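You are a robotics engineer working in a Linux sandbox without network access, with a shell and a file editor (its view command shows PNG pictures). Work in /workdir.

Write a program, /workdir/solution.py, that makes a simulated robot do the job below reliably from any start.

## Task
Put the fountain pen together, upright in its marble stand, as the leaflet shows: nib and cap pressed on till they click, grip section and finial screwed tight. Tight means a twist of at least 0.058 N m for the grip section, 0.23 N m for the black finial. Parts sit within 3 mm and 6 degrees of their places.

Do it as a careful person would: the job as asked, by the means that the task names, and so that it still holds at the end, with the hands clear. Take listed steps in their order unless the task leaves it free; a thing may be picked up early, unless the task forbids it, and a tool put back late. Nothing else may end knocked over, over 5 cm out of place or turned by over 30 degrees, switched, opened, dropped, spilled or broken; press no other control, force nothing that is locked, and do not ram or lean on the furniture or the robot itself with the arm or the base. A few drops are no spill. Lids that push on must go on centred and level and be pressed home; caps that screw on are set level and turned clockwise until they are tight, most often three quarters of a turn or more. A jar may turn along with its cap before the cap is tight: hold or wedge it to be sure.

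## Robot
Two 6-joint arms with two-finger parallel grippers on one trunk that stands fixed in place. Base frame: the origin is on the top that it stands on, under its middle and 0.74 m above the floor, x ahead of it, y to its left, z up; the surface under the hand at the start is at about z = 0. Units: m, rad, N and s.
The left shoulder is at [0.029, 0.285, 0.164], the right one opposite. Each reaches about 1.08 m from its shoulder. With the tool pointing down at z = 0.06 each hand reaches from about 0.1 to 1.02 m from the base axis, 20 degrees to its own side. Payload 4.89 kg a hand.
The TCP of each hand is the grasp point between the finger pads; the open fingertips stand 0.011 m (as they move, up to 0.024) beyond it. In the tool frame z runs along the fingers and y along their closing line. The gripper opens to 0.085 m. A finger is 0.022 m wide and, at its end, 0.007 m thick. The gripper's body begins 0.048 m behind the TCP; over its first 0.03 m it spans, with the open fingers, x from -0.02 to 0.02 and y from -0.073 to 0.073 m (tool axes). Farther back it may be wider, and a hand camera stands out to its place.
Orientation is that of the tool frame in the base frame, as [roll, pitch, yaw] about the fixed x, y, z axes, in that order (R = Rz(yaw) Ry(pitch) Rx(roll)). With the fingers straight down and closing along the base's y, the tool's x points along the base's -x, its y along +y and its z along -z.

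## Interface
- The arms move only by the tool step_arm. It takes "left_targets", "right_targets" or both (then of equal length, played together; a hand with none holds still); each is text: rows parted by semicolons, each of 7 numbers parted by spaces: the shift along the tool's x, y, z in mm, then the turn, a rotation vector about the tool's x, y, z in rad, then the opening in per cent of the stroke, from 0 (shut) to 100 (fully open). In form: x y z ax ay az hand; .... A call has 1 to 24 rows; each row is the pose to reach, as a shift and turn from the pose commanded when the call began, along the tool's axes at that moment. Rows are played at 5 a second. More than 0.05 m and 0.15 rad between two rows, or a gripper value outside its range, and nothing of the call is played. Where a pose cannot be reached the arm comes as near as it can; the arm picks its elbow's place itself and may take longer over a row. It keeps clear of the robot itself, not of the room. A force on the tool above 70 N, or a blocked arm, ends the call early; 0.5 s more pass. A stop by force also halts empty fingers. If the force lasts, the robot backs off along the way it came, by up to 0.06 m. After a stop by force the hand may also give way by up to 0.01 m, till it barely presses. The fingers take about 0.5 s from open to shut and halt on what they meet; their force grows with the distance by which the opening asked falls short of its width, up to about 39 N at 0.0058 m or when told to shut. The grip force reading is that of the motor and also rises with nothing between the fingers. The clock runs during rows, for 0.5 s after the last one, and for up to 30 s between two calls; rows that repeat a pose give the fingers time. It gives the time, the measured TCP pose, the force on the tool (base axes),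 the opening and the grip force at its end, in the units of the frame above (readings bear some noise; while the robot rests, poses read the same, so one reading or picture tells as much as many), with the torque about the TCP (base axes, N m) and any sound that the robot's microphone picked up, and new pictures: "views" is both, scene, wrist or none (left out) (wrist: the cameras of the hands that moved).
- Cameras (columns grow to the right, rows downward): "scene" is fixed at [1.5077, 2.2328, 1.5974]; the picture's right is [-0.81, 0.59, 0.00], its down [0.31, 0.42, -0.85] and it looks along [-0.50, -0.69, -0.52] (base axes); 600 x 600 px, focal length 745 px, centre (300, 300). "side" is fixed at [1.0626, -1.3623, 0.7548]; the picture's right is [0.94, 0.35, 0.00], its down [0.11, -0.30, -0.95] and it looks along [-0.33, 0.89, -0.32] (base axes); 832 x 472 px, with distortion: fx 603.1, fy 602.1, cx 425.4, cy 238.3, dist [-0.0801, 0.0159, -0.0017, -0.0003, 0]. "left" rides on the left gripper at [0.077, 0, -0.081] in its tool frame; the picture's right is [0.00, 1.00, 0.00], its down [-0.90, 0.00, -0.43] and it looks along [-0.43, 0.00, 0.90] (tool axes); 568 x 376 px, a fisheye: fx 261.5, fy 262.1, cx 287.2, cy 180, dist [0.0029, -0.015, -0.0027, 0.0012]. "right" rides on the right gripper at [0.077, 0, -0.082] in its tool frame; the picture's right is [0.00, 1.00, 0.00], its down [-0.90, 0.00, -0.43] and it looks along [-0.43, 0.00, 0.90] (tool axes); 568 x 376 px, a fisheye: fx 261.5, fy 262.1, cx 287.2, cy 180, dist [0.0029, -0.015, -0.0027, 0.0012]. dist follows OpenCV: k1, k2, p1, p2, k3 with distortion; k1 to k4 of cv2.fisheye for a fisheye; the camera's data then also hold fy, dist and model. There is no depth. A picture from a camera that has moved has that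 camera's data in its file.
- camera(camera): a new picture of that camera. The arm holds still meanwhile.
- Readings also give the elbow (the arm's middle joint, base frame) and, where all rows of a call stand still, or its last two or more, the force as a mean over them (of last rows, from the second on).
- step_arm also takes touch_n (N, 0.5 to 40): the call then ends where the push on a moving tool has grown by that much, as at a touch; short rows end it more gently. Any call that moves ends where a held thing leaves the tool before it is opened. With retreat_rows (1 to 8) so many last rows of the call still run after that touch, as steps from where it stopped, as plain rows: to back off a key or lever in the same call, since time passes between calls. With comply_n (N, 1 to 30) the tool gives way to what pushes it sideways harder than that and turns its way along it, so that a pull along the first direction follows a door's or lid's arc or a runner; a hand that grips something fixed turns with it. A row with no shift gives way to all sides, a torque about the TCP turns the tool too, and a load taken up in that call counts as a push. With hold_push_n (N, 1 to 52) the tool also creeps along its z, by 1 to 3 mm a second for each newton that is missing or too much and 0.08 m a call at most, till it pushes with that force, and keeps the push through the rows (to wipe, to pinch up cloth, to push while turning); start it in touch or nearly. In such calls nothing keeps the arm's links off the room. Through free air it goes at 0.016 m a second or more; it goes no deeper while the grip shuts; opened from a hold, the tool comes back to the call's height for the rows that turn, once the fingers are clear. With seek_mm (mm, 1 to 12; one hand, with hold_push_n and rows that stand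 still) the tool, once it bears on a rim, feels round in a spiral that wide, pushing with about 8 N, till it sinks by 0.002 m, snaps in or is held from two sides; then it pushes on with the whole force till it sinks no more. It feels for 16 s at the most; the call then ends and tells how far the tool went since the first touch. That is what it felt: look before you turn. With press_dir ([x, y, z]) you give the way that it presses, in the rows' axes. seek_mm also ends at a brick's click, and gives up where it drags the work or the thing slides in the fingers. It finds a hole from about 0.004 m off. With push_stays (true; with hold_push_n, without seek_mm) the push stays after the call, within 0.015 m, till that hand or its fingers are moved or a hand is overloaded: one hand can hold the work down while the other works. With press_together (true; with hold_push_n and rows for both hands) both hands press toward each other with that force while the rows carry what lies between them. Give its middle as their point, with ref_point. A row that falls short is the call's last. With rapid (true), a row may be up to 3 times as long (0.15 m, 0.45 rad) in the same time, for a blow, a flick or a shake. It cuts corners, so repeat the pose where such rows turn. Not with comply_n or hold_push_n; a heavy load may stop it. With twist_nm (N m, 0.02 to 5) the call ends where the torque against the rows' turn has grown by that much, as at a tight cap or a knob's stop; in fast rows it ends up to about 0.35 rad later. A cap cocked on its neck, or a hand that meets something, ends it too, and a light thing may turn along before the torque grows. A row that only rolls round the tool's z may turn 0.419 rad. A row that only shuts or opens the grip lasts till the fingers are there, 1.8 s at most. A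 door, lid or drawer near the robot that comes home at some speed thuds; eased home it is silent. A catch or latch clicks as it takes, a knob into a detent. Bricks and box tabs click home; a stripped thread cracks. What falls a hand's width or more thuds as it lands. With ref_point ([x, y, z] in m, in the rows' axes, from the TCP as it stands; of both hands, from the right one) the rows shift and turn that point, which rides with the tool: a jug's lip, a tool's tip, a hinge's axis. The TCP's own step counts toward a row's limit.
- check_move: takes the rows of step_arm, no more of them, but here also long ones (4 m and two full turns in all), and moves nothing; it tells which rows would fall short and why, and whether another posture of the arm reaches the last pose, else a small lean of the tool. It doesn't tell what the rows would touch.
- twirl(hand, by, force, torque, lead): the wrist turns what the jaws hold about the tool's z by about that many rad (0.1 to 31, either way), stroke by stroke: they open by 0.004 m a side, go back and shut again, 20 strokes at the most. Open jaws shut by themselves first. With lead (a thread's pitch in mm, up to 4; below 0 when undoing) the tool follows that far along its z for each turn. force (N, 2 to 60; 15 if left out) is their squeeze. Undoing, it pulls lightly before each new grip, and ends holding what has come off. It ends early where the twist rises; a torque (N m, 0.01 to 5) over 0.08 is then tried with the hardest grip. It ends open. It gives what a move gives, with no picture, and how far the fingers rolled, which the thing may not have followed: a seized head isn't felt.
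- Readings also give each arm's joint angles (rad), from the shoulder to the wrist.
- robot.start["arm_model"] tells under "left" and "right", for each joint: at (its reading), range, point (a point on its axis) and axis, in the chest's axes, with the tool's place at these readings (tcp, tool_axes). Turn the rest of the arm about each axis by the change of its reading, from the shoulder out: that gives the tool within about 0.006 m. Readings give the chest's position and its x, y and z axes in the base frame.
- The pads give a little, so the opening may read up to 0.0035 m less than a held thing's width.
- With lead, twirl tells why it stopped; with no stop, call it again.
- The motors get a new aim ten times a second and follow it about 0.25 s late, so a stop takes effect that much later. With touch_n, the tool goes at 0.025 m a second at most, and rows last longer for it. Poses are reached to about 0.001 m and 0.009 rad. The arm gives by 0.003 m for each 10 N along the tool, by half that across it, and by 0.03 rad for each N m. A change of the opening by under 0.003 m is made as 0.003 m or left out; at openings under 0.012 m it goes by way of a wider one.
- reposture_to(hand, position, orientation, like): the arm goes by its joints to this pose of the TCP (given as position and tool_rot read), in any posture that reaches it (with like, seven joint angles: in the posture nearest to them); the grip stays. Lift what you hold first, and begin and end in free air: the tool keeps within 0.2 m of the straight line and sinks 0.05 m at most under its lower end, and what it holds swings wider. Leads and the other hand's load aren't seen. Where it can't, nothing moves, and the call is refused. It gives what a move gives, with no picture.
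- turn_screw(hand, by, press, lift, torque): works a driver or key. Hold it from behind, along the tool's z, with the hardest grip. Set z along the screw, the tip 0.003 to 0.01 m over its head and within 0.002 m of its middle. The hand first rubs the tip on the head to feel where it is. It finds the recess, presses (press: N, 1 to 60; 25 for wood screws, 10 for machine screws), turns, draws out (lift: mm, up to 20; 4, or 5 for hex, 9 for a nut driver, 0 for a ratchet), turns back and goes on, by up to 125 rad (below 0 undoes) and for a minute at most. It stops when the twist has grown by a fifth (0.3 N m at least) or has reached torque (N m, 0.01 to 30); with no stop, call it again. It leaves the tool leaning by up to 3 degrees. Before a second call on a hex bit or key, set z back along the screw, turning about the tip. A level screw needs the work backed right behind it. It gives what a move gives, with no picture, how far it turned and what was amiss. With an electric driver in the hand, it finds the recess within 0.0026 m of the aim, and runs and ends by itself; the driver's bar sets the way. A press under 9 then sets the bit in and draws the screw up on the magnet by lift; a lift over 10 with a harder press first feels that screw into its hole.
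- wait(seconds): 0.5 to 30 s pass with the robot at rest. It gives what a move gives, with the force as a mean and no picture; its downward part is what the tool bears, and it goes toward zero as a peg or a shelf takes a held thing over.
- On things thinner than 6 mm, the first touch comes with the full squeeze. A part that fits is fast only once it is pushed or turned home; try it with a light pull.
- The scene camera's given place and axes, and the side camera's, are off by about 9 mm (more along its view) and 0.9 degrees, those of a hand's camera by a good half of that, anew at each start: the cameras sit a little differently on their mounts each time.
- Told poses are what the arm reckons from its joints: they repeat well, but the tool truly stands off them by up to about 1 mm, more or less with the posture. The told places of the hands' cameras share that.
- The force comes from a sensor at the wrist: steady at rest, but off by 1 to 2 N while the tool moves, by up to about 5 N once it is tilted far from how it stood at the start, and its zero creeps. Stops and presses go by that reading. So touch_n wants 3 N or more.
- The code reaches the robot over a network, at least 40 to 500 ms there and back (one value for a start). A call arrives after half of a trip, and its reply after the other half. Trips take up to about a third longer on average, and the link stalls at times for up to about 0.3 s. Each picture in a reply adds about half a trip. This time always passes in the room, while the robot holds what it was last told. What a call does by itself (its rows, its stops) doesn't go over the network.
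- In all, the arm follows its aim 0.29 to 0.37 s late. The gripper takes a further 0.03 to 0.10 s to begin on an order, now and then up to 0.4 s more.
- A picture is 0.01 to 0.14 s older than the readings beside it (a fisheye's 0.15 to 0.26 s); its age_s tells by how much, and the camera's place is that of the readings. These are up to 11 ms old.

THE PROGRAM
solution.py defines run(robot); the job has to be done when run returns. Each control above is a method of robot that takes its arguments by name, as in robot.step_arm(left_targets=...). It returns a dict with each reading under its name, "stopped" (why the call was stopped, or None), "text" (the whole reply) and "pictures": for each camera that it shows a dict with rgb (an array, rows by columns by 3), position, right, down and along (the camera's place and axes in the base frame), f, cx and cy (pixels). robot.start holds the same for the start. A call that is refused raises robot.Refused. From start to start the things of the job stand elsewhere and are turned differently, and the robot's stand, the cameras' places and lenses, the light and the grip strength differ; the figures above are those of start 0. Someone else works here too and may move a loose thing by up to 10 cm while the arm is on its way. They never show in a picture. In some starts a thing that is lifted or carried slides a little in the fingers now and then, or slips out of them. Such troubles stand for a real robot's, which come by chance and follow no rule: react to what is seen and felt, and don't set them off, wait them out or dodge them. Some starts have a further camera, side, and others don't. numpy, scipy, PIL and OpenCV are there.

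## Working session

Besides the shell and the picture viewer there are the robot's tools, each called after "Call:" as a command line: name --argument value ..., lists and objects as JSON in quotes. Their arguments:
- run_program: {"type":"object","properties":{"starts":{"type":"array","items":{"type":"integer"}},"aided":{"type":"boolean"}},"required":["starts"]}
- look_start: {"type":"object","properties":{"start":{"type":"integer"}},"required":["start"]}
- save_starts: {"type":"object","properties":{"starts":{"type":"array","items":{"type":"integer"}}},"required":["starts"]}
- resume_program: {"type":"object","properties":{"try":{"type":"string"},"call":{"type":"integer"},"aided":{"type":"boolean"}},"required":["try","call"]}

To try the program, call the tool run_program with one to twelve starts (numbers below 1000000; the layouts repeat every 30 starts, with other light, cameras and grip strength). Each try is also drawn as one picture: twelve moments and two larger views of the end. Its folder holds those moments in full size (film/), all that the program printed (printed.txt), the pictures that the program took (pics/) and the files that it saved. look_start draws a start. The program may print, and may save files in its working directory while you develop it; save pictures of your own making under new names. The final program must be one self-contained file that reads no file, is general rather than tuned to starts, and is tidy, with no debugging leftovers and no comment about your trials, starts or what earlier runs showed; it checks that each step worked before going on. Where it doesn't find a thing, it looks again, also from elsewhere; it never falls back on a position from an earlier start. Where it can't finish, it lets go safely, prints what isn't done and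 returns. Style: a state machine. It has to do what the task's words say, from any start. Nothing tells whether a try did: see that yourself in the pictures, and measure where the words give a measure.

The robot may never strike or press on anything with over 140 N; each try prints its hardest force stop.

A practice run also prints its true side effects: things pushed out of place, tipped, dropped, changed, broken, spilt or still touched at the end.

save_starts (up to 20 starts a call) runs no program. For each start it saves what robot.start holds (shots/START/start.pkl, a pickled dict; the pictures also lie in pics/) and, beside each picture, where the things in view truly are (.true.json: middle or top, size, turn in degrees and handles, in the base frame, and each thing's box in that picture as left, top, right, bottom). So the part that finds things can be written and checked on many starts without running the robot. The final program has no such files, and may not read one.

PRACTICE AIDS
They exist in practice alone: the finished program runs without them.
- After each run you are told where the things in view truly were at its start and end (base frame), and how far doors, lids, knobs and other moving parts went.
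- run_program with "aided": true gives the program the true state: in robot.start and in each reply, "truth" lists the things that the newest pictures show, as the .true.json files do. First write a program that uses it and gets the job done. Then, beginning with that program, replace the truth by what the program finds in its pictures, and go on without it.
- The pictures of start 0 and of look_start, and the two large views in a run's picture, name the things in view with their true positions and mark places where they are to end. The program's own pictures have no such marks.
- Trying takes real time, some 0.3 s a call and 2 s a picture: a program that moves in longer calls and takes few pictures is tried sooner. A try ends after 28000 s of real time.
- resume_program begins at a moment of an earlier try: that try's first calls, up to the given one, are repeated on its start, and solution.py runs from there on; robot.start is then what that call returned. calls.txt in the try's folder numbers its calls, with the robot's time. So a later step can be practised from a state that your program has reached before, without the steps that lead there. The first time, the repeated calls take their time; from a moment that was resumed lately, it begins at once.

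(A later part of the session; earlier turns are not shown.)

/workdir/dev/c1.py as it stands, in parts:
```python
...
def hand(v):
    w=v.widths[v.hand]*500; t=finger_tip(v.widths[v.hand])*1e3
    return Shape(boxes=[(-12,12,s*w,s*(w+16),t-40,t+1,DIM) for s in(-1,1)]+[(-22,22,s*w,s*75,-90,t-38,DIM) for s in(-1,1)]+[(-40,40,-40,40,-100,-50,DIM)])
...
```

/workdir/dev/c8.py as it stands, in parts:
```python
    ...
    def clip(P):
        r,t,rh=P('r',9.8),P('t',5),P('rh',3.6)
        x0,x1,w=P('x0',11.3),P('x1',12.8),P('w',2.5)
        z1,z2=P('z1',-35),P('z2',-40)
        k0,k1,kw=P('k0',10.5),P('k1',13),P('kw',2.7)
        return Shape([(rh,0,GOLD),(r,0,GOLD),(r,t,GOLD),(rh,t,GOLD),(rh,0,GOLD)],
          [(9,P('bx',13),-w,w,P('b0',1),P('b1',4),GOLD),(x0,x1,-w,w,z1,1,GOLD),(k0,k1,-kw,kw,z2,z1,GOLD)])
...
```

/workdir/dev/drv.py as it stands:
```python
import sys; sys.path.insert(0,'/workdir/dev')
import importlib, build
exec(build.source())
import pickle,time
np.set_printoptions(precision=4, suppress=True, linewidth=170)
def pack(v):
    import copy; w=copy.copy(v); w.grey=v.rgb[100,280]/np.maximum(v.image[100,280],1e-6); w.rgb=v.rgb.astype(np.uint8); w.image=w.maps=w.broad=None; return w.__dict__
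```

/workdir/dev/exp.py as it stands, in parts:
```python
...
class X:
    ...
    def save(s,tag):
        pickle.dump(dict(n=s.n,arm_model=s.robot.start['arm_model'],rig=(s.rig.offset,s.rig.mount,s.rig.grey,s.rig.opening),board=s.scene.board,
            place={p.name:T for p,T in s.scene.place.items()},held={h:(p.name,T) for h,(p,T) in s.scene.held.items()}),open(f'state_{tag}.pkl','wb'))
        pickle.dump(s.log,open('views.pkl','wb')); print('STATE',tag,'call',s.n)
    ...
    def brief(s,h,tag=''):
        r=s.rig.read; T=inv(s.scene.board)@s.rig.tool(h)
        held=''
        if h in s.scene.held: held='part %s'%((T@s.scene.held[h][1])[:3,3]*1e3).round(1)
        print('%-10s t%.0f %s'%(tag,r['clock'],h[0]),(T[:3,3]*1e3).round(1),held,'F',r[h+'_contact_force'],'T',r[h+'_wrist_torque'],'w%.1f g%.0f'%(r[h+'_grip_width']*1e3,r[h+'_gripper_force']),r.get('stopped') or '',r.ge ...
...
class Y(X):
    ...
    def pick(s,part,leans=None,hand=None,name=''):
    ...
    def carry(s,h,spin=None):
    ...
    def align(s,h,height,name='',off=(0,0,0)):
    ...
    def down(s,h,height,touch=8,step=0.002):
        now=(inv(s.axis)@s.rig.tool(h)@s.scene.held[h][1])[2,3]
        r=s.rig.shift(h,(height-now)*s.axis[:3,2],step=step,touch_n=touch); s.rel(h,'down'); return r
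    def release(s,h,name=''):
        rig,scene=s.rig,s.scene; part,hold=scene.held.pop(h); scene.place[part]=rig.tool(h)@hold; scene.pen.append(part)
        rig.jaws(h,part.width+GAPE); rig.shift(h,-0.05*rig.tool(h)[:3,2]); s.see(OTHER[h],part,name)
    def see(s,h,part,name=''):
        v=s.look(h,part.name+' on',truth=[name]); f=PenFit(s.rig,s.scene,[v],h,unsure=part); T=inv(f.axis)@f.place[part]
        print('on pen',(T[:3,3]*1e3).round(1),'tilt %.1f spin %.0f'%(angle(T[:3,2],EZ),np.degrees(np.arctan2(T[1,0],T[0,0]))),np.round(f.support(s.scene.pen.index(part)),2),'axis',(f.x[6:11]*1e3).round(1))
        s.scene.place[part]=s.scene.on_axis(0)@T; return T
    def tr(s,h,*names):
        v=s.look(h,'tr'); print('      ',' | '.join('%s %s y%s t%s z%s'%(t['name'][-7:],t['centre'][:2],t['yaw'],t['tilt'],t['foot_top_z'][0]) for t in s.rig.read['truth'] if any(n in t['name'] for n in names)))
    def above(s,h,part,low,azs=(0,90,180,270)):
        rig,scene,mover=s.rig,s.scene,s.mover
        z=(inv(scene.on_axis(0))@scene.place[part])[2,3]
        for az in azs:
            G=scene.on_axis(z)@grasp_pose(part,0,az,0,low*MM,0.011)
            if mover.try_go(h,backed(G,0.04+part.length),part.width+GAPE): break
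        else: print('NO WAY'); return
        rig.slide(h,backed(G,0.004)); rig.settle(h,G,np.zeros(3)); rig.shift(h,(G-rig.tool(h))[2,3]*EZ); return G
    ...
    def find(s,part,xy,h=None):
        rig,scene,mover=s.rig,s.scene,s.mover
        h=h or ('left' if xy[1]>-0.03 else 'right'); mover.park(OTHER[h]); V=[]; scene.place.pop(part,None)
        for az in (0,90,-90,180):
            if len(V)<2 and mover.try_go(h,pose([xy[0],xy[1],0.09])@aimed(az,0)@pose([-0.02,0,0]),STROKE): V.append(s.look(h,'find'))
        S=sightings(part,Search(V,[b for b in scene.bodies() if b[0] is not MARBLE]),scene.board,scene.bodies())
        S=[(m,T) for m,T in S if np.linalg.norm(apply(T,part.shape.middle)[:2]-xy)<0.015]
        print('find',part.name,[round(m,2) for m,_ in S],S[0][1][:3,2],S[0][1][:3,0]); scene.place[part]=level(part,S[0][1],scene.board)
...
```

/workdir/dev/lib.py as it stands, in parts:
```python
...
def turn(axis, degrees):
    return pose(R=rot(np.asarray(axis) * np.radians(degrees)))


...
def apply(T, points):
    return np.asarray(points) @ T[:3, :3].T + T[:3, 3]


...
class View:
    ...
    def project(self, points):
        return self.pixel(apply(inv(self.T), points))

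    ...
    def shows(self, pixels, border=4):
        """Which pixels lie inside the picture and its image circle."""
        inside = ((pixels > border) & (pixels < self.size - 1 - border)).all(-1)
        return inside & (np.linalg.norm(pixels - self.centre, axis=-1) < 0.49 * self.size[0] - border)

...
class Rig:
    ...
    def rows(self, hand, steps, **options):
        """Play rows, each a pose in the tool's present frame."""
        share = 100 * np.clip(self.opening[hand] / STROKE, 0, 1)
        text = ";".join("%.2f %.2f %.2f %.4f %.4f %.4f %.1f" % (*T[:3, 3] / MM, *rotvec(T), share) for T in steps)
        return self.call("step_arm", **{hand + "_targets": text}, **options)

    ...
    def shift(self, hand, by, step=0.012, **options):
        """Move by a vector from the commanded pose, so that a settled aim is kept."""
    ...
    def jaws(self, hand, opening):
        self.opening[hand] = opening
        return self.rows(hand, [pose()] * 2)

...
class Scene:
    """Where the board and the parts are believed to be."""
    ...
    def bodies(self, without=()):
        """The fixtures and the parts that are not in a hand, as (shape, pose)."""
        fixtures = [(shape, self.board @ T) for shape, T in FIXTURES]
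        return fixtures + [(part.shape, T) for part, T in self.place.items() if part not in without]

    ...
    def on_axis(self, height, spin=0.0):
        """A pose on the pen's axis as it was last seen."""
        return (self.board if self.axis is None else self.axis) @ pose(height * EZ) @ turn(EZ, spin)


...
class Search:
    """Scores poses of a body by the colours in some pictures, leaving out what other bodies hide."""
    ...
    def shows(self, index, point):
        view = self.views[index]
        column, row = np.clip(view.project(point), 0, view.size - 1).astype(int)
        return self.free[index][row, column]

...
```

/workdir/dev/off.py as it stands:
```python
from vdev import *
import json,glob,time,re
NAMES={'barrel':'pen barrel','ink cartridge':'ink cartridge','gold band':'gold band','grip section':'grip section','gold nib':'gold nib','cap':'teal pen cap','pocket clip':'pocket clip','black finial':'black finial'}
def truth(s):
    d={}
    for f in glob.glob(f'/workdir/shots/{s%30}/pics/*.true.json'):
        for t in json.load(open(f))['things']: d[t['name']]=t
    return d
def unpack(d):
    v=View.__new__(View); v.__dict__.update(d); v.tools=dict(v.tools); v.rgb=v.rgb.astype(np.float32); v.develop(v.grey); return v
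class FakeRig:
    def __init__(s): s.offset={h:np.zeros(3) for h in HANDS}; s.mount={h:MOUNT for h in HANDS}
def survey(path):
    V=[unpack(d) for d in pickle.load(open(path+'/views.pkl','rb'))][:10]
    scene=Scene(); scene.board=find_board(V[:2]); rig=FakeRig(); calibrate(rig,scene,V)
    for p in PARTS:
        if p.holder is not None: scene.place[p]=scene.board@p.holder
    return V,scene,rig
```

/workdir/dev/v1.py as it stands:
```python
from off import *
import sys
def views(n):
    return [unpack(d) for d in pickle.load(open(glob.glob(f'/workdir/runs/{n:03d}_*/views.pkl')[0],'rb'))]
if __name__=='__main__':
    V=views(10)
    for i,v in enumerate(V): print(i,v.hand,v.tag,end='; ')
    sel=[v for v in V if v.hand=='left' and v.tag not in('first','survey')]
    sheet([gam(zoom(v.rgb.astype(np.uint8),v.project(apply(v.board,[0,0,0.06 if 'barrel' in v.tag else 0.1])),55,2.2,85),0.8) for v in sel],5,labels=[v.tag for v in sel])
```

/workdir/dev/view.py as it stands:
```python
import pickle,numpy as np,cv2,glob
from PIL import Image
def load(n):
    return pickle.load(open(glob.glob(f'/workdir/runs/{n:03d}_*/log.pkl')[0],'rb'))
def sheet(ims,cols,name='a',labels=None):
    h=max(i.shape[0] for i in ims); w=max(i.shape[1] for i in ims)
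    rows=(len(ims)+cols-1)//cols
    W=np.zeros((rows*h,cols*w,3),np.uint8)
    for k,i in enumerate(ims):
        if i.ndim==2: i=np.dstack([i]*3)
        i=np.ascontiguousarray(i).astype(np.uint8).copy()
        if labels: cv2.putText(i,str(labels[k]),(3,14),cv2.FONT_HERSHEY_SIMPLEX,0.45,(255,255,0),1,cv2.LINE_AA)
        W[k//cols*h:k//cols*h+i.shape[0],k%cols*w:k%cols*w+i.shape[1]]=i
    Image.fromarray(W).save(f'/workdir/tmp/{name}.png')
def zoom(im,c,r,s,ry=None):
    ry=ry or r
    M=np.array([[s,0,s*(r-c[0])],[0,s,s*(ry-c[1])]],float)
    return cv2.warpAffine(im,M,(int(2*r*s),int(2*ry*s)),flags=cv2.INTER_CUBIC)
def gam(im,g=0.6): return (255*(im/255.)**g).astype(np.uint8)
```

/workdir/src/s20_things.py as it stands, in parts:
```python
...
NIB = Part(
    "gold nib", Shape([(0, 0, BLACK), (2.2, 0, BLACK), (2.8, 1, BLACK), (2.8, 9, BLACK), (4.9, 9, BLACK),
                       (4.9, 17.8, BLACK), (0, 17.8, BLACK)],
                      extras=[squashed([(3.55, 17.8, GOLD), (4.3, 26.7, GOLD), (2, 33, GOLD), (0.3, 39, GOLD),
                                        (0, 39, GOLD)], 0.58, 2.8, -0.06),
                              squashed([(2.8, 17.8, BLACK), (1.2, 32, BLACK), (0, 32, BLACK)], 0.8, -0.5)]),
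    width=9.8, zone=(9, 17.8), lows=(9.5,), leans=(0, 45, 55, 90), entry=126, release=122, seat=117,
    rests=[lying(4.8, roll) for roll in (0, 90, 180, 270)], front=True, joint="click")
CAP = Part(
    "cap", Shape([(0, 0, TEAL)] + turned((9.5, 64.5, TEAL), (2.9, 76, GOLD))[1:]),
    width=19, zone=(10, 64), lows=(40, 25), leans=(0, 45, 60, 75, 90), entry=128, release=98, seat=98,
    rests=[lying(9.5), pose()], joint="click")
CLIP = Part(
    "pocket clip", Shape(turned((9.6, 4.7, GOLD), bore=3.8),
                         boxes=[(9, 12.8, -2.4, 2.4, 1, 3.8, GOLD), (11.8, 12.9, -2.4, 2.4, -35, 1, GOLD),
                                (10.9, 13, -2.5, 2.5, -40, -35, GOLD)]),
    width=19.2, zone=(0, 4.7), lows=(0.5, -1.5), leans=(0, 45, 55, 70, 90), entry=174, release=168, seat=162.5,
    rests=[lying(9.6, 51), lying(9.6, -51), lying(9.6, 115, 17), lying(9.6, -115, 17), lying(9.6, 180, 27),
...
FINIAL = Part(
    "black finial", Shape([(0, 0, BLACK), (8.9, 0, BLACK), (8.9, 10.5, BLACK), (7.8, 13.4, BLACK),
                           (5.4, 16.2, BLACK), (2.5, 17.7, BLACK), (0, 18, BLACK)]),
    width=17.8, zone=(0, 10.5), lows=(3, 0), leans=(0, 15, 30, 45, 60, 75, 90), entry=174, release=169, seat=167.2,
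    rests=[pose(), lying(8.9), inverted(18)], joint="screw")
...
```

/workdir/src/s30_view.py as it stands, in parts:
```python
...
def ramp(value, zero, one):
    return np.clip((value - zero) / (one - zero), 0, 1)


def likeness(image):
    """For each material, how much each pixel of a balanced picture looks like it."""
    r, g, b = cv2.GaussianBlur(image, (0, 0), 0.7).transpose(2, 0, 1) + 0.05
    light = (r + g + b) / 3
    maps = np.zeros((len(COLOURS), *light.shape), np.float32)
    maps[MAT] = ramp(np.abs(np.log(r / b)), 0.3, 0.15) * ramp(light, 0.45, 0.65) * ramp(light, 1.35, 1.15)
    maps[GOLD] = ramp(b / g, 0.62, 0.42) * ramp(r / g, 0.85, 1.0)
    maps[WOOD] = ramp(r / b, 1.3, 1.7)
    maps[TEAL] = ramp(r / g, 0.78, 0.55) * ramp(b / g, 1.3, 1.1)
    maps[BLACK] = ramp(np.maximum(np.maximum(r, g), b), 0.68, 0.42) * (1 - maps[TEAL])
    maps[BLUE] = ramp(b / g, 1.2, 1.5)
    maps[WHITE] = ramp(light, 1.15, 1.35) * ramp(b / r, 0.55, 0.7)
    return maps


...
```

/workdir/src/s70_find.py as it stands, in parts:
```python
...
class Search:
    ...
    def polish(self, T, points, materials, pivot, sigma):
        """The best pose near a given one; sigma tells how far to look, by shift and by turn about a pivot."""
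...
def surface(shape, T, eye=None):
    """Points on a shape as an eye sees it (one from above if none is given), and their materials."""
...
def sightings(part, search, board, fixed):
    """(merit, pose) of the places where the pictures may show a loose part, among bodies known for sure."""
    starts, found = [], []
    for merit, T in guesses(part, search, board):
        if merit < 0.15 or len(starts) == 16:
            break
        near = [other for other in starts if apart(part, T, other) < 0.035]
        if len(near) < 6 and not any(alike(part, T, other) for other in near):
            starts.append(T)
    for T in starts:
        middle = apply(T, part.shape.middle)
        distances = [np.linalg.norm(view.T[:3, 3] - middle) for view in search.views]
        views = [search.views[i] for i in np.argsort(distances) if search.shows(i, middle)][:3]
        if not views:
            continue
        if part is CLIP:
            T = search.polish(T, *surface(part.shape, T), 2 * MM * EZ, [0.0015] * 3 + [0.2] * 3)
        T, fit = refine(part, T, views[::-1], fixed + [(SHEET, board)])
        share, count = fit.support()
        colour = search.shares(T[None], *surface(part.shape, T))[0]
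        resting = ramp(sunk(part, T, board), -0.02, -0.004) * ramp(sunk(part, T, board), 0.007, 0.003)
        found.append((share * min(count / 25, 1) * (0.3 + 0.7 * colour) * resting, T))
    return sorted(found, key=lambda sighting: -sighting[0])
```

```bash
cd /workdir
ls runs/004_start0/pics runs/005_start0/pics runs/006_start20/pics | grep png | tr '\n' ' '; ls -la tmp
```

```text
000_left.png 000_right.png 000_scene.png 000_side.png 005_left.png 007_left.png 010_left.png 012_left.png 014_left.png 016_left.png 019_left.png 021_left.png 023_left.png 025_left.png 028_left.png 030_left.png 032_left.png 000_left.png 000_right.png 000_scene.png 000_side.png 005_left.png 008_left.png 010_left.png 012_left.png 016_left.png 018_left.png 020_left.png 023_left.png 024_right.png 026_left.png 027_right.png 029_left.png 030_right.png 033_left.png 034_right.png 036_left.png 037_right.png 039_left.png 040_right.png 043_left.png 044_right.png 052_left.png 058_left.png 063_left.png 068_left.png 074_left.png 080_left.png 086_left.png 091_left.png 000_left.png 000_right.png 000_scene.png 000_side.png 003_left.png 006_left.png 008_left.png 012_left.png 015_left.png 017_left.png 020_left.png 022_left.png 028_left.png 034_left.png 040_left.png 046_left.png 052_left.png 058_left.png 064_right.png 067_right.png 069_right.png 073_right.png 076_right.png 078_right.png 081_right.png 083_right.png 088_right.png 093_right.png 098_right.png 103_right.png 107_right.png 112_right.png 117_right.png total 110932
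drwxr-xr-x 2 agent agent     4096 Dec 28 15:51 .
drwxr-xr-x 9 agent agent     4096 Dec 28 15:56 ..
-rw-r--r-- 1 agent agent 41031223 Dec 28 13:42 V5.pkl
-rw-r--r-- 1 agent agent 30775023 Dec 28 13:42 V6.pkl
-rw-r--r-- 1 agent agent 35903140 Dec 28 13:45 V6r.pkl
-rw-r--r-- 1 agent agent   596727 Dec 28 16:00 a.png
-rw-r--r-- 1 agent agent   669773 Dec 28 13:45 b.png
-rw-r--r-- 1 agent agent   722372 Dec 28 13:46 clip117_-60.png
-rw-r--r-- 1 agent agent   710959 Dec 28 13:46 clip117_60.png
-rw-r--r-- 1 agent agent   710355 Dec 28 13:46 clip297_-60.png
-rw-r--r-- 1 agent agent   716476 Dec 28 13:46 clip297_60.png
-rw-r--r-- 1 agent agent   328556 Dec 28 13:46 g106.png
-rw-r--r-- 1 agent agent     1613 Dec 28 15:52 g1a.txt
-rw-r--r-- 1 agent agent     1673 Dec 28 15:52 g1b.txt
-rw-r--r-- 1 agent agent   329418 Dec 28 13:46 g286.png
-rw-r--r-- 1 agent agent      559 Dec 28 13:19 montage.py
-rw-r--r-- 1 agent agent   261888 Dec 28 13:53 n-110.png
-rw-r--r-- 1 agent agent   261724 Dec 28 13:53 n-70.png
-rw-r--r-- 1 agent agent   261520 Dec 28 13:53 n110.png
-rw-r--r-- 1 agent agent   260328 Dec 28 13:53 n70.png
```

```bash
cd /workdir/dev && python - <<'E'
from view import *
fs=sorted(glob.glob('/workdir/runs/004_start0/pics/0[0-3][0-9]_left.png'))[1:]+sorted(glob.glob('/workdir/runs/005_start0/pics/0[01][0-9]_left.png'))[1:]
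ims=[cv2.resize(np.array(Image.open(f).convert('RGB')),None,fx=0.4,fy=0.4,interpolation=cv2.INTER_AREA) for f in fs]
sheet(ims,5,labels=[f[14:17]+f[-13:-9] for f in fs])
E
```

```text
(no output)
```

View /workdir/tmp/a.png

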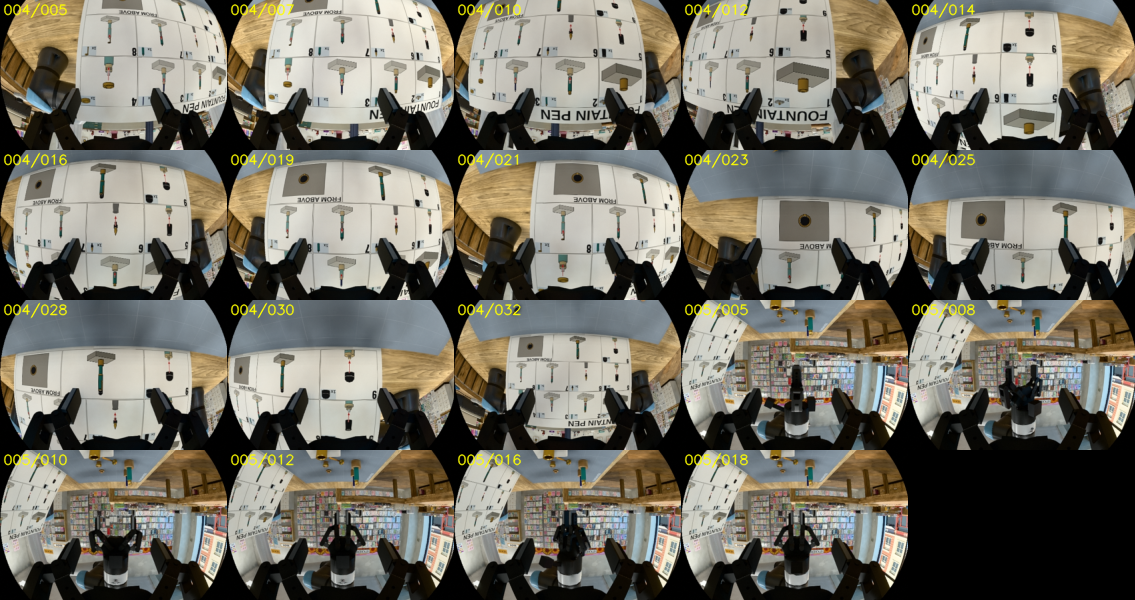

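```bash
cd /workdir/dev && python - <<'E'
from view import *
L=lambda n:np.array(Image.open(f'/workdir/runs/004_start0/pics/{n:03d}_left.png').convert('RGB'))
c=[(25,(330,130)),(23,(275,170)),(14,(300,70)),(30,(290,190)),(21,(280,215)),(19,(322,190))]
sheet([zoom(L(n),p,48,4,60)[::-1,::-1] for n,p in c],3)
E
```

```text
(no output)
```

View /workdir/tmp/a.png

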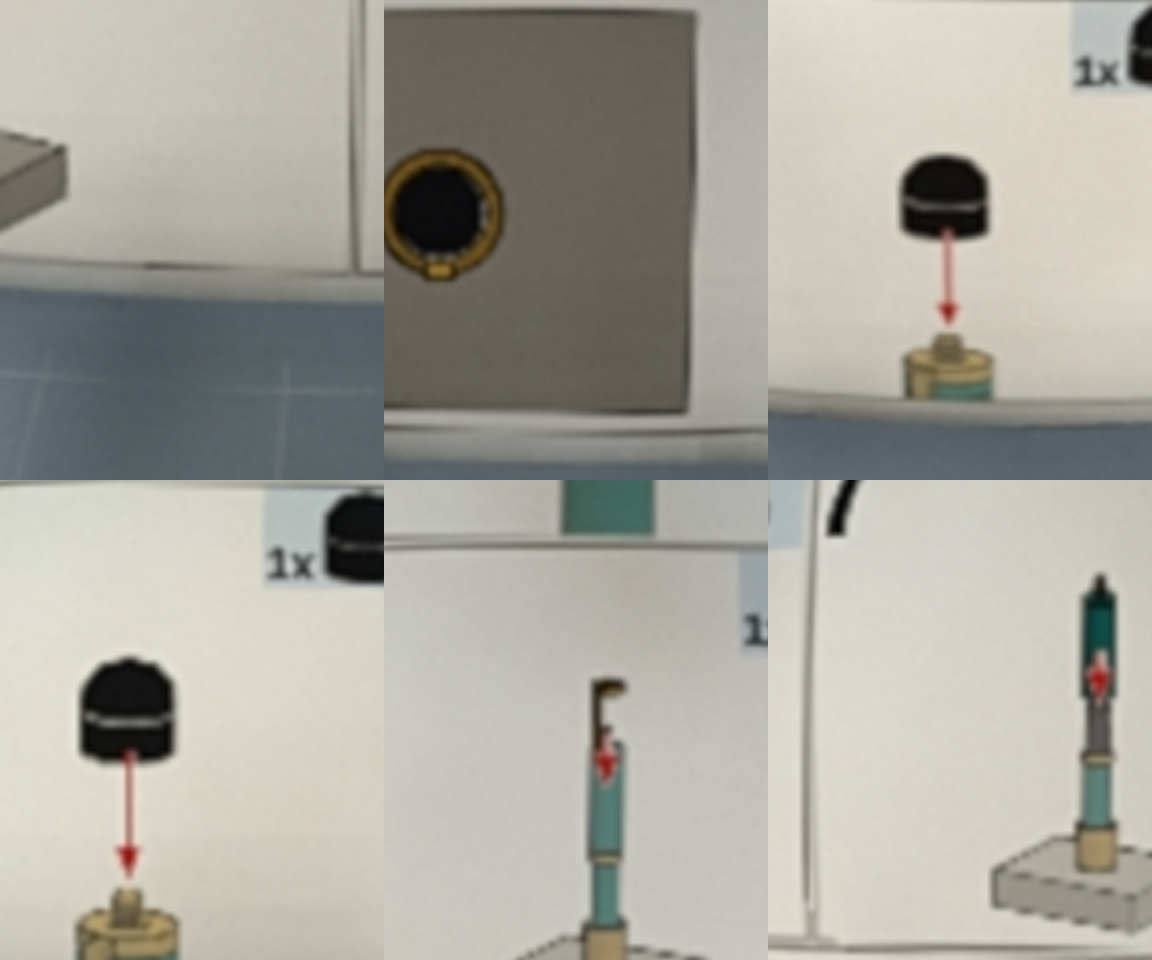

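```bash
cd /workdir && grep "gold nib" truth.txt | awk '{print $3,$4,$5,$9,$10,$11,$12}' | paste - - ; grep "pocket clip" truth.txt | awk '{print $3,$4,$5,$9,$10,$11,$12}' | paste - - 
```

```text
[0.428, 0.156, 0.014] 37.0 90 [0.008, 0.02]	[0.578, -0.104, 0.014] -60.0 90 [0.008, 0.02]
[0.356, 0.203, 0.014] -41.0 90 [0.008, 0.02]	[0.453, 0.214, 0.014] -46.0 90 [0.008, 0.02]
[0.655, -0.064, 0.014] 47.0 90 [0.008, 0.02]	[0.612, -0.313, 0.014] -1.0 90 [0.008, 0.02]
[0.538, 0.339, 0.014] -41.0 90 [0.008, 0.02]	[0.594, 0.282, 0.014] 21.0 90 [0.008, 0.02]
[0.568, 0.124, 0.014] -19.0 90 [0.008, 0.02]	[0.428, 0.09, 0.014] -87.0 90 [0.008, 0.02]
[0.404, -0.113, 0.014] 65.0 90 [0.008, 0.02]	[0.362, -0.244, 0.014] 42.0 90 [0.008, 0.02]
[0.511, 0.369, 0.014] -78.0 90 [0.008, 0.02]	[0.685, 0.331, 0.014] -36.0 90 [0.008, 0.02]
[0.482, 0.257, 0.014] -59.0 90 [0.008, 0.02]	[0.611, 0.321, 0.014] 26.0 90 [0.008, 0.02]
[0.593, 0.339, 0.014] -9.0 90 [0.008, 0.02]	[0.392, -0.211, 0.014] 2.0 90 [0.008, 0.02]
[0.678, 0.072, 0.014] 61.0 90 [0.008, 0.02]	[0.48, 0.193, 0.014] 82.0 90 [0.008, 0.02]
[0.566, 0.135, 0.014] 28.0 90 [0.008, 0.02]	[0.449, 0.259, 0.014] 47.0 90 [0.008, 0.02]
[0.544, -0.162, 0.014] 2.0 90 [0.008, 0.02]	[0.369, -0.067, 0.014] -6.0 90 [0.008, 0.02]
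[0.557, 0.071, 0.014] 60.0 90 [0.008, 0.02]	[0.422, 0.326, 0.014] 9.0 90 [0.008, 0.02]
[0.511, 0.282, 0.014] 44.0 90 [0.008, 0.02]	[0.524, 0.146, 0.014] -12.0 90 [0.008, 0.02]
[0.615, -0.224, 0.014] 26.0 90 [0.008, 0.02]	[0.498, 0.232, 0.014] 63.0 90 [0.008, 0.02]
[0.532, -0.096, 0.018] 49.0 91 [0.003, 0.033]	[0.424, -0.186, 0.018] 99.0 91 [0.003, 0.033]
[0.579, 0.088, 0.018] 168.0 91 [0.003, 0.033]	[0.495, 0.201, 0.018] 68.0 91 [0.003, 0.033]
[0.681, -0.101, 0.008] 96.0 54 [-0.017, 0.032]	[0.378, -0.048, 0.018] -58.0 91 [0.003, 0.033]
[0.448, 0.184, 0.018] -130.0 91 [0.003, 0.033]	[0.421, 0.276, 0.018] -53.0 91 [0.003, 0.033]
[0.628, -0.069, 0.018] 10.0 91 [0.003, 0.033]	[0.531, -0.181, 0.018] -58.0 91 [0.003, 0.033]
[0.471, -0.134, 0.018] 142.0 91 [0.003, 0.033]	[0.537, -0.118, 0.018] -72.0 91 [0.003, 0.033]
[0.393, 0.234, 0.018] 57.0 91 [0.003, 0.033]	[0.469, 0.304, 0.018] 21.0 91 [0.003, 0.033]
[0.37, 0.251, 0.018] 113.0 91 [0.003, 0.033]	[0.406, 0.312, 0.018] 20.0 91 [0.003, 0.033]
[0.566, 0.153, 0.018] -165.0 91 [0.003, 0.033]	[0.448, 0.147, 0.018] 150.0 91 [0.003, 0.033]
[0.66, 0.21, 0.018] 123.0 91 [0.003, 0.033]	[0.383, -0.217, 0.018] -3.0 91 [0.003, 0.033]
[0.601, 0.1, 0.018] 27.0 91 [0.003, 0.033]	[0.391, 0.003, 0.018] 102.0 91 [0.003, 0.033]
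[0.378, -0.17, 0.018] -68.0 91 [0.003, 0.033]	[0.592, -0.147, 0.018] 146.0 91 [0.003, 0.033]
[0.417, -0.174, 0.018] 65.0 91 [0.003, 0.033]	[0.634, -0.019, 0.008] -76.0 82 [-0.01, 0.026]
[0.556, 0.005, 0.018] -54.0 91 [0.003, 0.033]	[0.416, 0.026, 0.018] 169.0 91 [0.003, 0.033]
[0.556, 0.23, 0.018] -121.0 91 [0.003, 0.033]	[0.451, 0.381, 0.018] 2.0 91 [0.003, 0.033]
```

```bash
cd /workdir/dev && cat > sv.py <<'E'
from off import *
import os
def surveys():
    f='/workdir/tmp/surveys.pkl'
    if not os.path.exists(f):
        out={}
        for path in sorted(glob.glob('/workdir/runs/00[89]_*')):
            s=int(path.split('start')[-1]); V,scene,rig=survey(path)
            L=[]
            for v in V:
                d=dict(v.__dict__); d['rgb']=v.rgb.astype(np.uint8); d['image']=d['maps']=d['broad']=None; L.append(d)
            out[s]=(L,scene.board)
        pickle.dump(out,open(f,'wb'))
    for s,(L,B) in pickle.load(open(f,'rb')).items():
        scene=Scene(); scene.board=B
        for p in PARTS:
            if p.holder is not None: scene.place[p]=B@p.holder
        yield s,[unpack(d) for d in L],scene
E
cat > v6.py <<'E'
from sv import *
ims=[];lab=[]
for s,V,scene in surveys():
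    c=np.array(truth(s)['pocket clip']['centre']); se=Search(V[2:],[b for b in scene.bodies() if b[0] is not MARBLE])
    d=[np.linalg.norm(v.T[:3,3]-c) if se.shows(i,c) else 9 for i,v in enumerate(se.views)]
    for i in np.argsort(d)[:2]:
        v=se.views[i]; p=v.project(c)
        ims+=[zoom(v.rgb.astype(np.uint8),p,35,2),zoom(v.maps[GOLD]*255,p,35,2).clip(0,255)]; lab+=['%d %.2f'%(s,d[i]),'']
sheet(ims,8,labels=lab)
E
python v6.py
```

```text
(no output)
```

View /workdir/tmp/a.png

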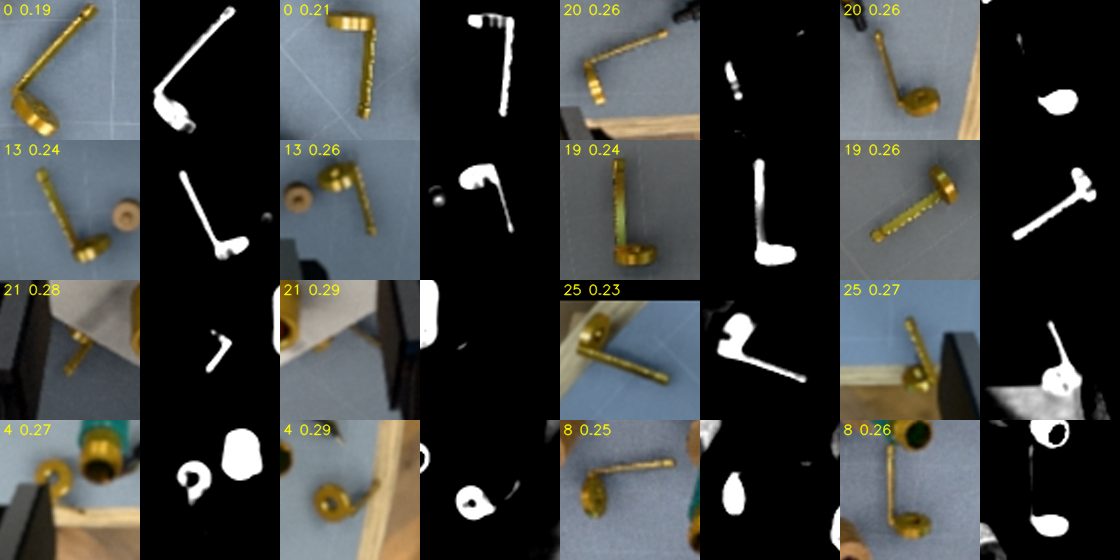

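```bash
cd /workdir && python - <<'E'
p='src/s30_view.py'; s=open(p).read()
s=s.replace("""    maps[GOLD] = ramp(b / g, 0.62, 0.42) * ramp(r / g, 0.85, 1.0)
""","""    streak = cv2.morphologyEx(np.minimum(b / g, 1), cv2.MORPH_BLACKHAT, np.ones((9, 9)))
    maps[GOLD] = np.maximum(ramp(b / g, 0.58, 0.38), ramp(streak, 0.12, 0.3)) * ramp(r / g, 0.85, 1.0)
""")
open(p,'w').write(s)
p='src/s70_find.py'; s=open(p).read()
s=s.replace("""        if part is CLIP:
            T = search.polish(T, *surface(part.shape, T), 2 * MM * EZ, [0.0015] * 3 + [0.2] * 3)
""","")
open(p,'w').write(s)
E
cd dev; cat > t1.py <<'E'
from sv import *
import sys
sel=[PARTS[int(k)] for k in sys.argv[1]]
for s,V,scene in surveys():
    t=truth(s); se=Search(V[2:],[b for b in scene.bodies() if b[0] is not MARBLE])
    for p in sel:
        t0=time.time(); S=sightings(p,se,scene.board,scene.bodies()); tr=t[NAMES[p.name]]
        print('%2d %-13s %.1fs'%(s,p.name,time.time()-t0),' | '.join('%.2f d%.0f az%+.0f el%.0f x%.0f'%(m,np.linalg.norm(apply(T,p.shape.middle)-tr['centre'])*1e3,(np.degrees(np.arctan2(T[1,2],T[0,2]))-tr['yaw']-90+180)%360-180,np.degrees(np.arcsin(T[2,2])),np.degrees(np.arctan2(T[2,1],-T[2,0]))) for m,T in S[:3]))
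E
python t1.py 64; python v6.py
```

```text
 0 pocket clip   2.2s 0.67 d1 az+179 el-0 x-51 | 0.35 d5 az+175 el22 x-111 | 0.33 d16 az-1 el1 x-41
 0 gold nib      1.8s 0.68 d1 az+0 el-0 x90 | 0.67 d1 az+0 el-1 x90 | 0.62 d1 az+1 el-1 x157
20 pocket clip   2.1s 0.59 d2 az+180 el1 x-47 | 0.21 d542 az-27 el0 x46 | 0.15 d20 az-9 el-87 x-66
20 gold nib      1.8s 0.65 d1 az+1 el1 x95 | 0.58 d1 az+2 el-0 x174 | 0.54 d1 az+1 el2 x1
13 pocket clip   1.7s 0.69 d1 az+180 el-1 x-47 | 0.39 d9 az-168 el24 x179 | 0.37 d2 az+0 el-2 x58
13 gold nib      1.3s 0.46 d2 az+179 el1 x93 | 0.32 d1 az+179 el1 x176 | 0.25 d293 az+92 el-0 x1
19 pocket clip   2.2s 0.67 d1 az+179 el-1 x-52 | 0.43 d8 az-169 el25 x-177 | 0.28 d1 az-2 el-1 x52
19 gold nib      1.8s 0.54 d1 az-180 el-0 x95 | 0.47 d1 az-179 el1 x2 | 0.44 d1 az+180 el-1 x176
21 pocket clip   1.6s 0.63 d1 az+179 el-0 x-55 | 0.39 d12 az+0 el-1 x51 | 0.28 d12 az-179 el-0 x-53
21 gold nib      1.8s 0.71 d1 az-179 el-1 x89 | 0.50 d1 az-180 el-0 x174 | 0.49 d0 az-179 el1 x1
25 pocket clip   2.0s 0.51 d19 az+9 el6 x-58 | 0.40 d12 az+8 el1 x38 | 0.37 d10 az+9 el1 x51
25 gold nib      1.8s 0.68 d1 az+0 el-0 x90 | 0.67 d1 az+1 el-1 x91 | 0.57 d1 az+1 el-2 x161
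 4 pocket clip   2.1s 0.21 d27 az-99 el-88 x-109 | 0.20 d29 az-133 el-87 x-6 | 0.18 d29 az-128 el-87 x101
 4 gold nib      1.9s 0.58 d1 az-179 el-2 x92 | 0.47 d1 az-179 el-3 x176 | 0.45 d1 az-179 el-1 x-1
 8 pocket clip   2.3s 0.59 d1 az+180 el-1 x-50 | 0.49 d1 az+180 el-2 x-39 | 0.43 d5 az+176 el13 x-103
 8 gold nib      2.0s 0.78 d1 az-179 el0 x90 | 0.77 d1 az-179 el-0 x89 | 0.58 d1 az-179 el0 x178
```

View /workdir/tmp/a.png

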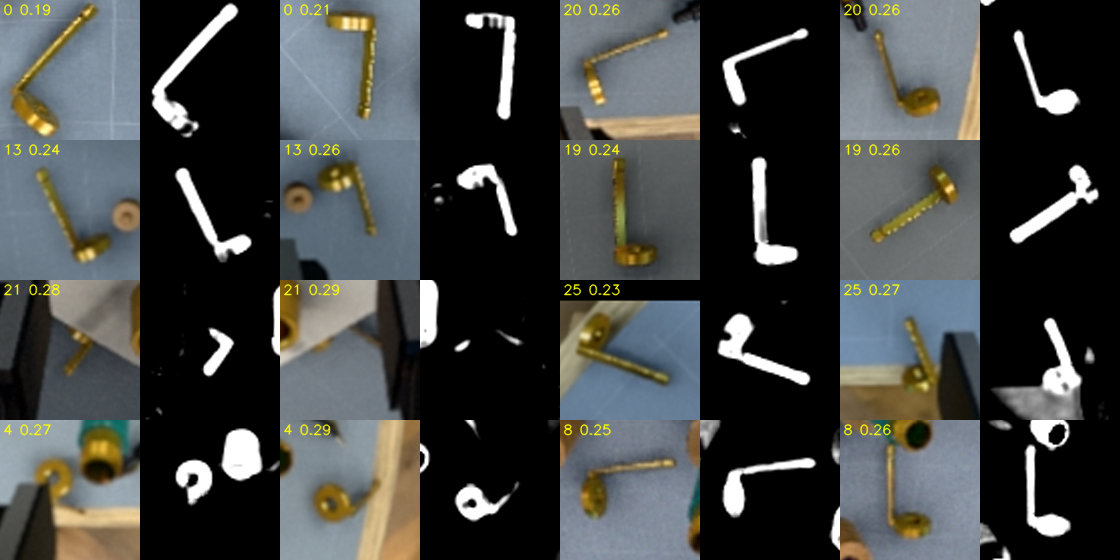

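```bash
cd /workdir && sed -i 's/rests=\[lying(4.8, roll) for roll in (0, 90, 180, 270)\]/rests=[lying(4.8, roll) for roll in (103, -103, 0, 180)]/' src/s20_things.py && cat > solution.py <<'E'
exec(open('/workdir/dev/exp.py').read())
def run(robot):
    x=Y(robot,(20,'cap_on')); rig,scene,mover=x.rig,x.scene,x.mover; B=scene.board
    scene.place[CAP]=scene.on_axis(CAP.seat); scene.place[NIB]=scene.on_axis(NIB.seat)
    x.find(CLIP,np.array([0.532,-0.096]))
    h=x.pick(CLIP,name='clip'); x.carry(h); o=OTHER[h]
    x.align(h,0.208,'clip'); x.align(h,0.179,'clip'); x.align(h,0.178,'clip'); x.down(h,0.166,touch=4); x.tr(o,'cap','clip')
    x.release(h,'clip'); x.save('clip_in')
    T=inv(scene.on_axis(0))@scene.place[CLIP]; spin=np.degrees(np.arctan2(T[1,0],T[0,0]))
    G=x.above(h,CLIP,1,azs=(spin,spin+180)); x.brief(h,'above'); rig.jaws(h,0); x.brief(h,'shut'); x.tr(o,'cap','clip')
    n=int(abs(spin)/10)+1
    rig.rows(h,[turn(EZ,spin*j/n) for j in range(1,n+1)]); x.brief(h,'turn'); x.tr(o,'cap','clip')
    rig.jaws(h,CLIP.width+GAPE); rig.shift(h,0.05*EZ); scene.place[CLIP]=scene.on_axis(CLIP.seat); x.see(o,CLIP,'clip'); x.save('clip_on')
    x.find(FINIAL,np.array([0.622,0.122]))
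    h=x.pick(FINIAL,name='finial'); x.carry(h); o=OTHER[h]
    x.align(h,0.182,'finial'); x.align(h,0.178,'finial'); x.down(h,0.166,touch=4); x.tr(o,'finial','clip')
    x.release(h,'finial'); x.save('finial_in')
E
```

```text
(no output)
```

Call:
resume_program --try "020_start0" --call 383 --aided true

```text
start 0: the program ran to its end; ended at 746 s after 76 calls; force stops 0; side effects: none; picture: runs/021_start0/film.png
truly, at the start (base frame, m): pen barrel middle [0.595, -0.12, 0.053], turned 90.0 degrees; ink cartridge middle [0.595, -0.2, 0.05], turned 90.0 degrees; gold band middle [0.495, -0.12, 0.024], turned 90.0 degrees; pocket clip middle [0.532, -0.096, 0.018], turned 49.0 degrees; grip section middle [0.581, 0.011, 0.016], turned 90.0 degrees; gold nib middle [0.428, 0.156, 0.014], turned 37.0 degrees; teal pen cap middle [0.525, 0.235, 0.019], turned 142.0 degrees; black finial middle [0.622, 0.122, 0.018], turned -46.0 degrees; marble pen stand middle [0.505, 0.0, 0.035], turned 90.0 degrees; fountain pen board middle [0.515, 0.0, 0.03], turned 90.0 degrees; fountain pen leaflet middle [0.239, 0.0, 0.133], turned 90.0 degrees
truly, at the end (base frame, m): pen barrel middle [0.506, 0.0, 0.075], turned 131.0 degrees; gold band middle [0.506, -0.001, 0.104], turned 130.0 degrees; pocket clip middle [0.506, -0.002, 0.154], turned -6.0 degrees; teal pen cap middle [0.506, -0.001, 0.145], turned 160.0 degrees; black finial middle [0.506, -0.001, 0.191], turned -56.0 degrees; marble pen stand middle [0.506, -0.001, 0.035], turned 90.0 degrees; fountain pen board middle [0.515, 0.0, 0.03], turned 90.0 degrees; fountain pen leaflet middle [0.239, 0.0, 0.133], turned 90.0 degrees; stamp carousel board middle [0.5, 0.0, -0.239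], turned 90.0 degrees
ATE clip_in call 420
NO WAY
above      t687 r [-49.6  36.9 209.7]  F [0.3, 2.2, -0.2] T [-0.21, 0.03, -0.3] w28.4 g0  
shut       t689 r [-49.6  36.9 209.7]  F [0.1, 1.8, -0.1] T [-0.17, 0.01, -0.24] w0.0 g28  
       et clip [0.506, -0.002] y-6.0 t0 z0.131 | pen cap [0.506, -0.001] y160.0 t0 z0.107
turn       t692 r [-49.6  37.  209.5]  F [0.2, 2.4, -0.6] T [-0.25, 0.0, -0.28] w0.0 g28  
       et clip [0.506, -0.002] y-6.0 t0 z0.131 | pen cap [0.506, -0.001] y160.0 t0 z0.107
    truth pocket clip [0.506, -0.002, 0.154] -6.0 0 [0.131, 0.176]
on pen [  0.2   0.1 161.3] tilt 0.5 spin -14 [ 0.38 23.46] axis [-0.  -0.  -0.  -0.3 -1.1]
STATE clip_on call 427
find black finial [np.float64(0.8), np.float64(0.45), np.float64(0.42), np.float64(0.36), np.float64(0.31), np.float64(0.27)] [0.0287 0.0034 0.9996] [ 0.9996  0.0003 -0.0287]
grasp 2.4047096865188395 left (0, 0, np.float64(0.003), np.float64(0.011))
    truth black finial [0.622, 0.122, 0.018] -46.0 0 [0.009, 0.027]
refined (np.float64(0.8813764125479276), np.float64(42.306067802300525)) [  0.1227   0.1892  -0.2023   3.1803 -18.5119  -0.0421  -0.    ]
at         t720 l [118.3 122.5  27.3]  F [0.7, -0.1, 0.2] T [0.0, 0.11, 0.01] w26.5 g0  
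closed     t722 l [118.3 122.5  27.3]  F [0.6, -0.2, 0.1] T [0.02, 0.1, 0.02] w18.1 g38  
lifted     t724 l [117.5 122.2  67.3] part [116.5 122.   40.1] F [0.6, -0.5, -0.6] T [0.08, 0.11, 0.0] w18.1 g39  
    truth black finial [0.622, 0.122, 0.058] -46.0 0 [0.049, 0.067]
spin 350 0.03
observer 5.9s [ 0.0878 -0.0236  0.2305]
    truth black finial [0.503, 0.0, 0.207] -56.0 1 [0.198, 0.216]
fit 0.9s part [ 0.79 75.9 ] all [  0.65 470.3 ] board [ 0.7 -0.1  0.6  0.2  0.2  0.6] axis [ 0.1 -0.  -0.   1.7  3.1 -0. ] hold [ 0.  -0.   0.1 -1.4 11.8 -0. ]
   rel [ -2.7    0.64 188.32]
   settled 0 [ 0.07  0.23 -0.08]
    truth black finial [0.506, 0.0, 0.201] -56.0 2 [0.191, 0.21]
fit 0.9s part [ 0.79 79.3 ] all [  0.67 493.22] board [ 0.9 -0.2  0.5  0.1  0.2  0.5] axis [ 0.1 -0.  -0.   1.6  2.6  0. ] hold [-0.1 -0.   0.1 -1.6 10.6  0. ]
   rel [ -0.08   0.41 181.92]
   settled 5 [-0.35  0.09  1.72]
down       part rel [ -0.44   0.08 172.22] F [0.5, -0.4, 0.6] T [0.01, 0.11, 0.01] stopped in row 7 (left hand):  
       et clip [0.506, -0.002] y-6.0 t0 z0.131 |  finial [0.506, -0.001] y-56.0 t0 z0.182
    truth black finial [0.506, -0.001, 0.191] -56.0 0 [0.182, 0.2]
on pen [  0.4  -0.3 172.9] tilt 0.4 spin -10 [ 0.85 84.43] axis [ 0.2  0.  -0.  -0.2  3. ]
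STATE finial_in call 459
```

```bash
cd /workdir && head -32 runs/021_start0/printed.txt | cut -c1-200; cd dev;  cat > v5.py <<'E'
from v1 import *
V=views(21)
print([(i,v.hand[0],v.tag) for i,v in enumerate(V)])
ims=[]
for v in V:
    if 'over' in v.tag or ' on' in v.tag:
        ims.append(gam(zoom(v.rgb.astype(np.uint8),v.project(apply(v.board,[0,0,0.17])),55,2.2,70),0.7))
sheet(ims,5)
E
python v5.py
```

```text
find pocket clip [np.float64(0.76), np.float64(0.75), np.float64(0.56), np.float64(0.3)] [ 0.7482 -0.6632 -0.0159] [-0.5287 -0.5817 -0.6181]
grasp 2.2258639535763516 right (55, 0, np.float64(-0.0015), np.float64(0.008))
    truth pocket clip [0.532, -0.096, 0.018] 49.0 91 [0.003, 0.033]
refined (np.float64(0.7256946039495135), np.float64(65.31251435545622)) [ 0.1664 -0.308  -0.0716  4.3786 -1.2057 -6.0476 64.5287]
at         t655 r [  51.6 -118.9   29.4]  F [0.1, -0.7, 0.2] T [0.08, 0.02, 0.04] w28.4 g0  
closed     t657 r [  51.5 -118.9   29.7]  F [0.5, -0.6, 1.1] T [0.02, 0.13, 0.08] w18.1 g39  
lifted     t658 r [  51.5 -118.9   69.8] part [  40.8 -107.5   50.7] F [0.4, 0.0, -0.5] T [0.03, 0.11, 0.06] w18.1 g39  
    truth pocket clip [0.531, -0.097, 0.058] 51.0 91 [0.043, 0.073]
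spin 270 0.03
observer 10.4s [ 0.0345 -0.1292  0.2984]
    truth pocket clip [0.507, -0.004, 0.222] -8.0 2 [0.199, 0.245]
fit 0.8s part [  0.67 102.56] all [  0.76 413.57] board [ 0.6  0.3 -1.2 -0.   0.1  0.2] axis [ 0.  -0.  -0.  -0.6  0.7 -0. ] hold [  0.5  -0.2  -0.   25.8   1.3 -21.3]
   rel [ -0.81  -0.2  230.65]
   settled 1 [-0.14 -0.17  1.83]
    truth pocket clip [0.508, -0.003, 0.201] -7.0 1 [0.179, 0.224]
fit 0.6s part [ 0.62 98.66] all [  0.74 444.05] board [ 0.3  0.2 -0.6 -0.1  0.   0.2] axis [ 0.   0.  -0.  -1.8  0.8 -0. ] hold [-0.2 -0.1  0.6  9.3  2.6  0.8]
   rel [  0.5   -0.77 209.05]
   settled 0 [ 0.03 -0.11  0.15]
    truth pocket clip [0.507, -0.003, 0.171] -7.0 1 [0.149, 0.194]
fit 0.8s part [  0.69 107.34] all [  0.76 514.79] board [ 0.2  0.3 -0.5 -0.4 -0.   0.2] axis [-0.   0.1 -0.  -3.2 -0.8 -0. ] hold [-0.1 -0.1  0.2  5.1  5.2  3.1]
   rel [  0.52  -0.77 179.01]
   settled 3 [-0.08  0.24  1.82]
down       part rel [ -0.32  -0.51 166.07] F [1.1, 2.7, -0.4] T [-0.25, 0.11, -0.37]  
       et clip [0.507, -0.002] y-6.0 t0 z0.136 | pen cap [0.506, -0.001] y160.0 t0 z0.107
    truth pocket clip [0.506, -0.002, 0.154] -6.0 0 [0.131, 0.176]
on pen [  0.4   0.4 161.2] tilt 0.4 spin -96 [ 0.88 61.41] axis [-0.  -0.  -0.   1.   0.1]
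STATE clip_in call 420
NO WAY
above      t687 r [-49.6  36.9 209.7]  F [0.3, 2.2, -0.2] T [-0.21, 0.03, -0.3] w28.4 g0  
shut       t689 r [-49.6  36.9 209.7]  F [0.1, 1.8, -0.1] T [-0.17, 0.01, -0.24] w0.0 g28  
       et clip [0.506, -0.002] y-6.0 t0 z0.131 | pen cap [0.506, -0.001] y160.0 t0 z0.107
turn       t692 r [-49.6  37.  209.5]  F [0.2, 2.4, -0.6] T [-0.25, 0.0, -0.28] w0.0 g28  
[(0, 'r', 'find'), (1, 'r', 'find'), (2, 'r', 'pocket clip hover'), (3, 'r', 'pocket clip at'), (4, 'r', 'pocket clip lifted'), (5, 'l', 'pocket clip over'), (6, 'r', 'pocket clip over'), (7, 'l', 'pocket clip over'), (8, 'r', 'pocket clip over'), (9, 'l', 'pocket clip over'), (10, 'r', 'pocket clip over'), (11, 'l', 'tr'), (12, 'l', 'pocket clip on'), (13, 'l', 'tr'), (14, 'l', 'tr'), (15, 'l', 'pocket clip on'), (16, 'l', 'find'), (17, 'l', 'find'), (18, 'l', 'black finial hover'), (19, 'l', 'black finial at'), (20, 'l', 'black finial lifted'), (21, 'l', 'black finial over'), (22, 'r', 'black finial over'), (23, 'l', 'black finial over'), (24, 'r', 'black finial over'), (25, 'r', 'tr'), (26, 'r', 'black finial on')]
```

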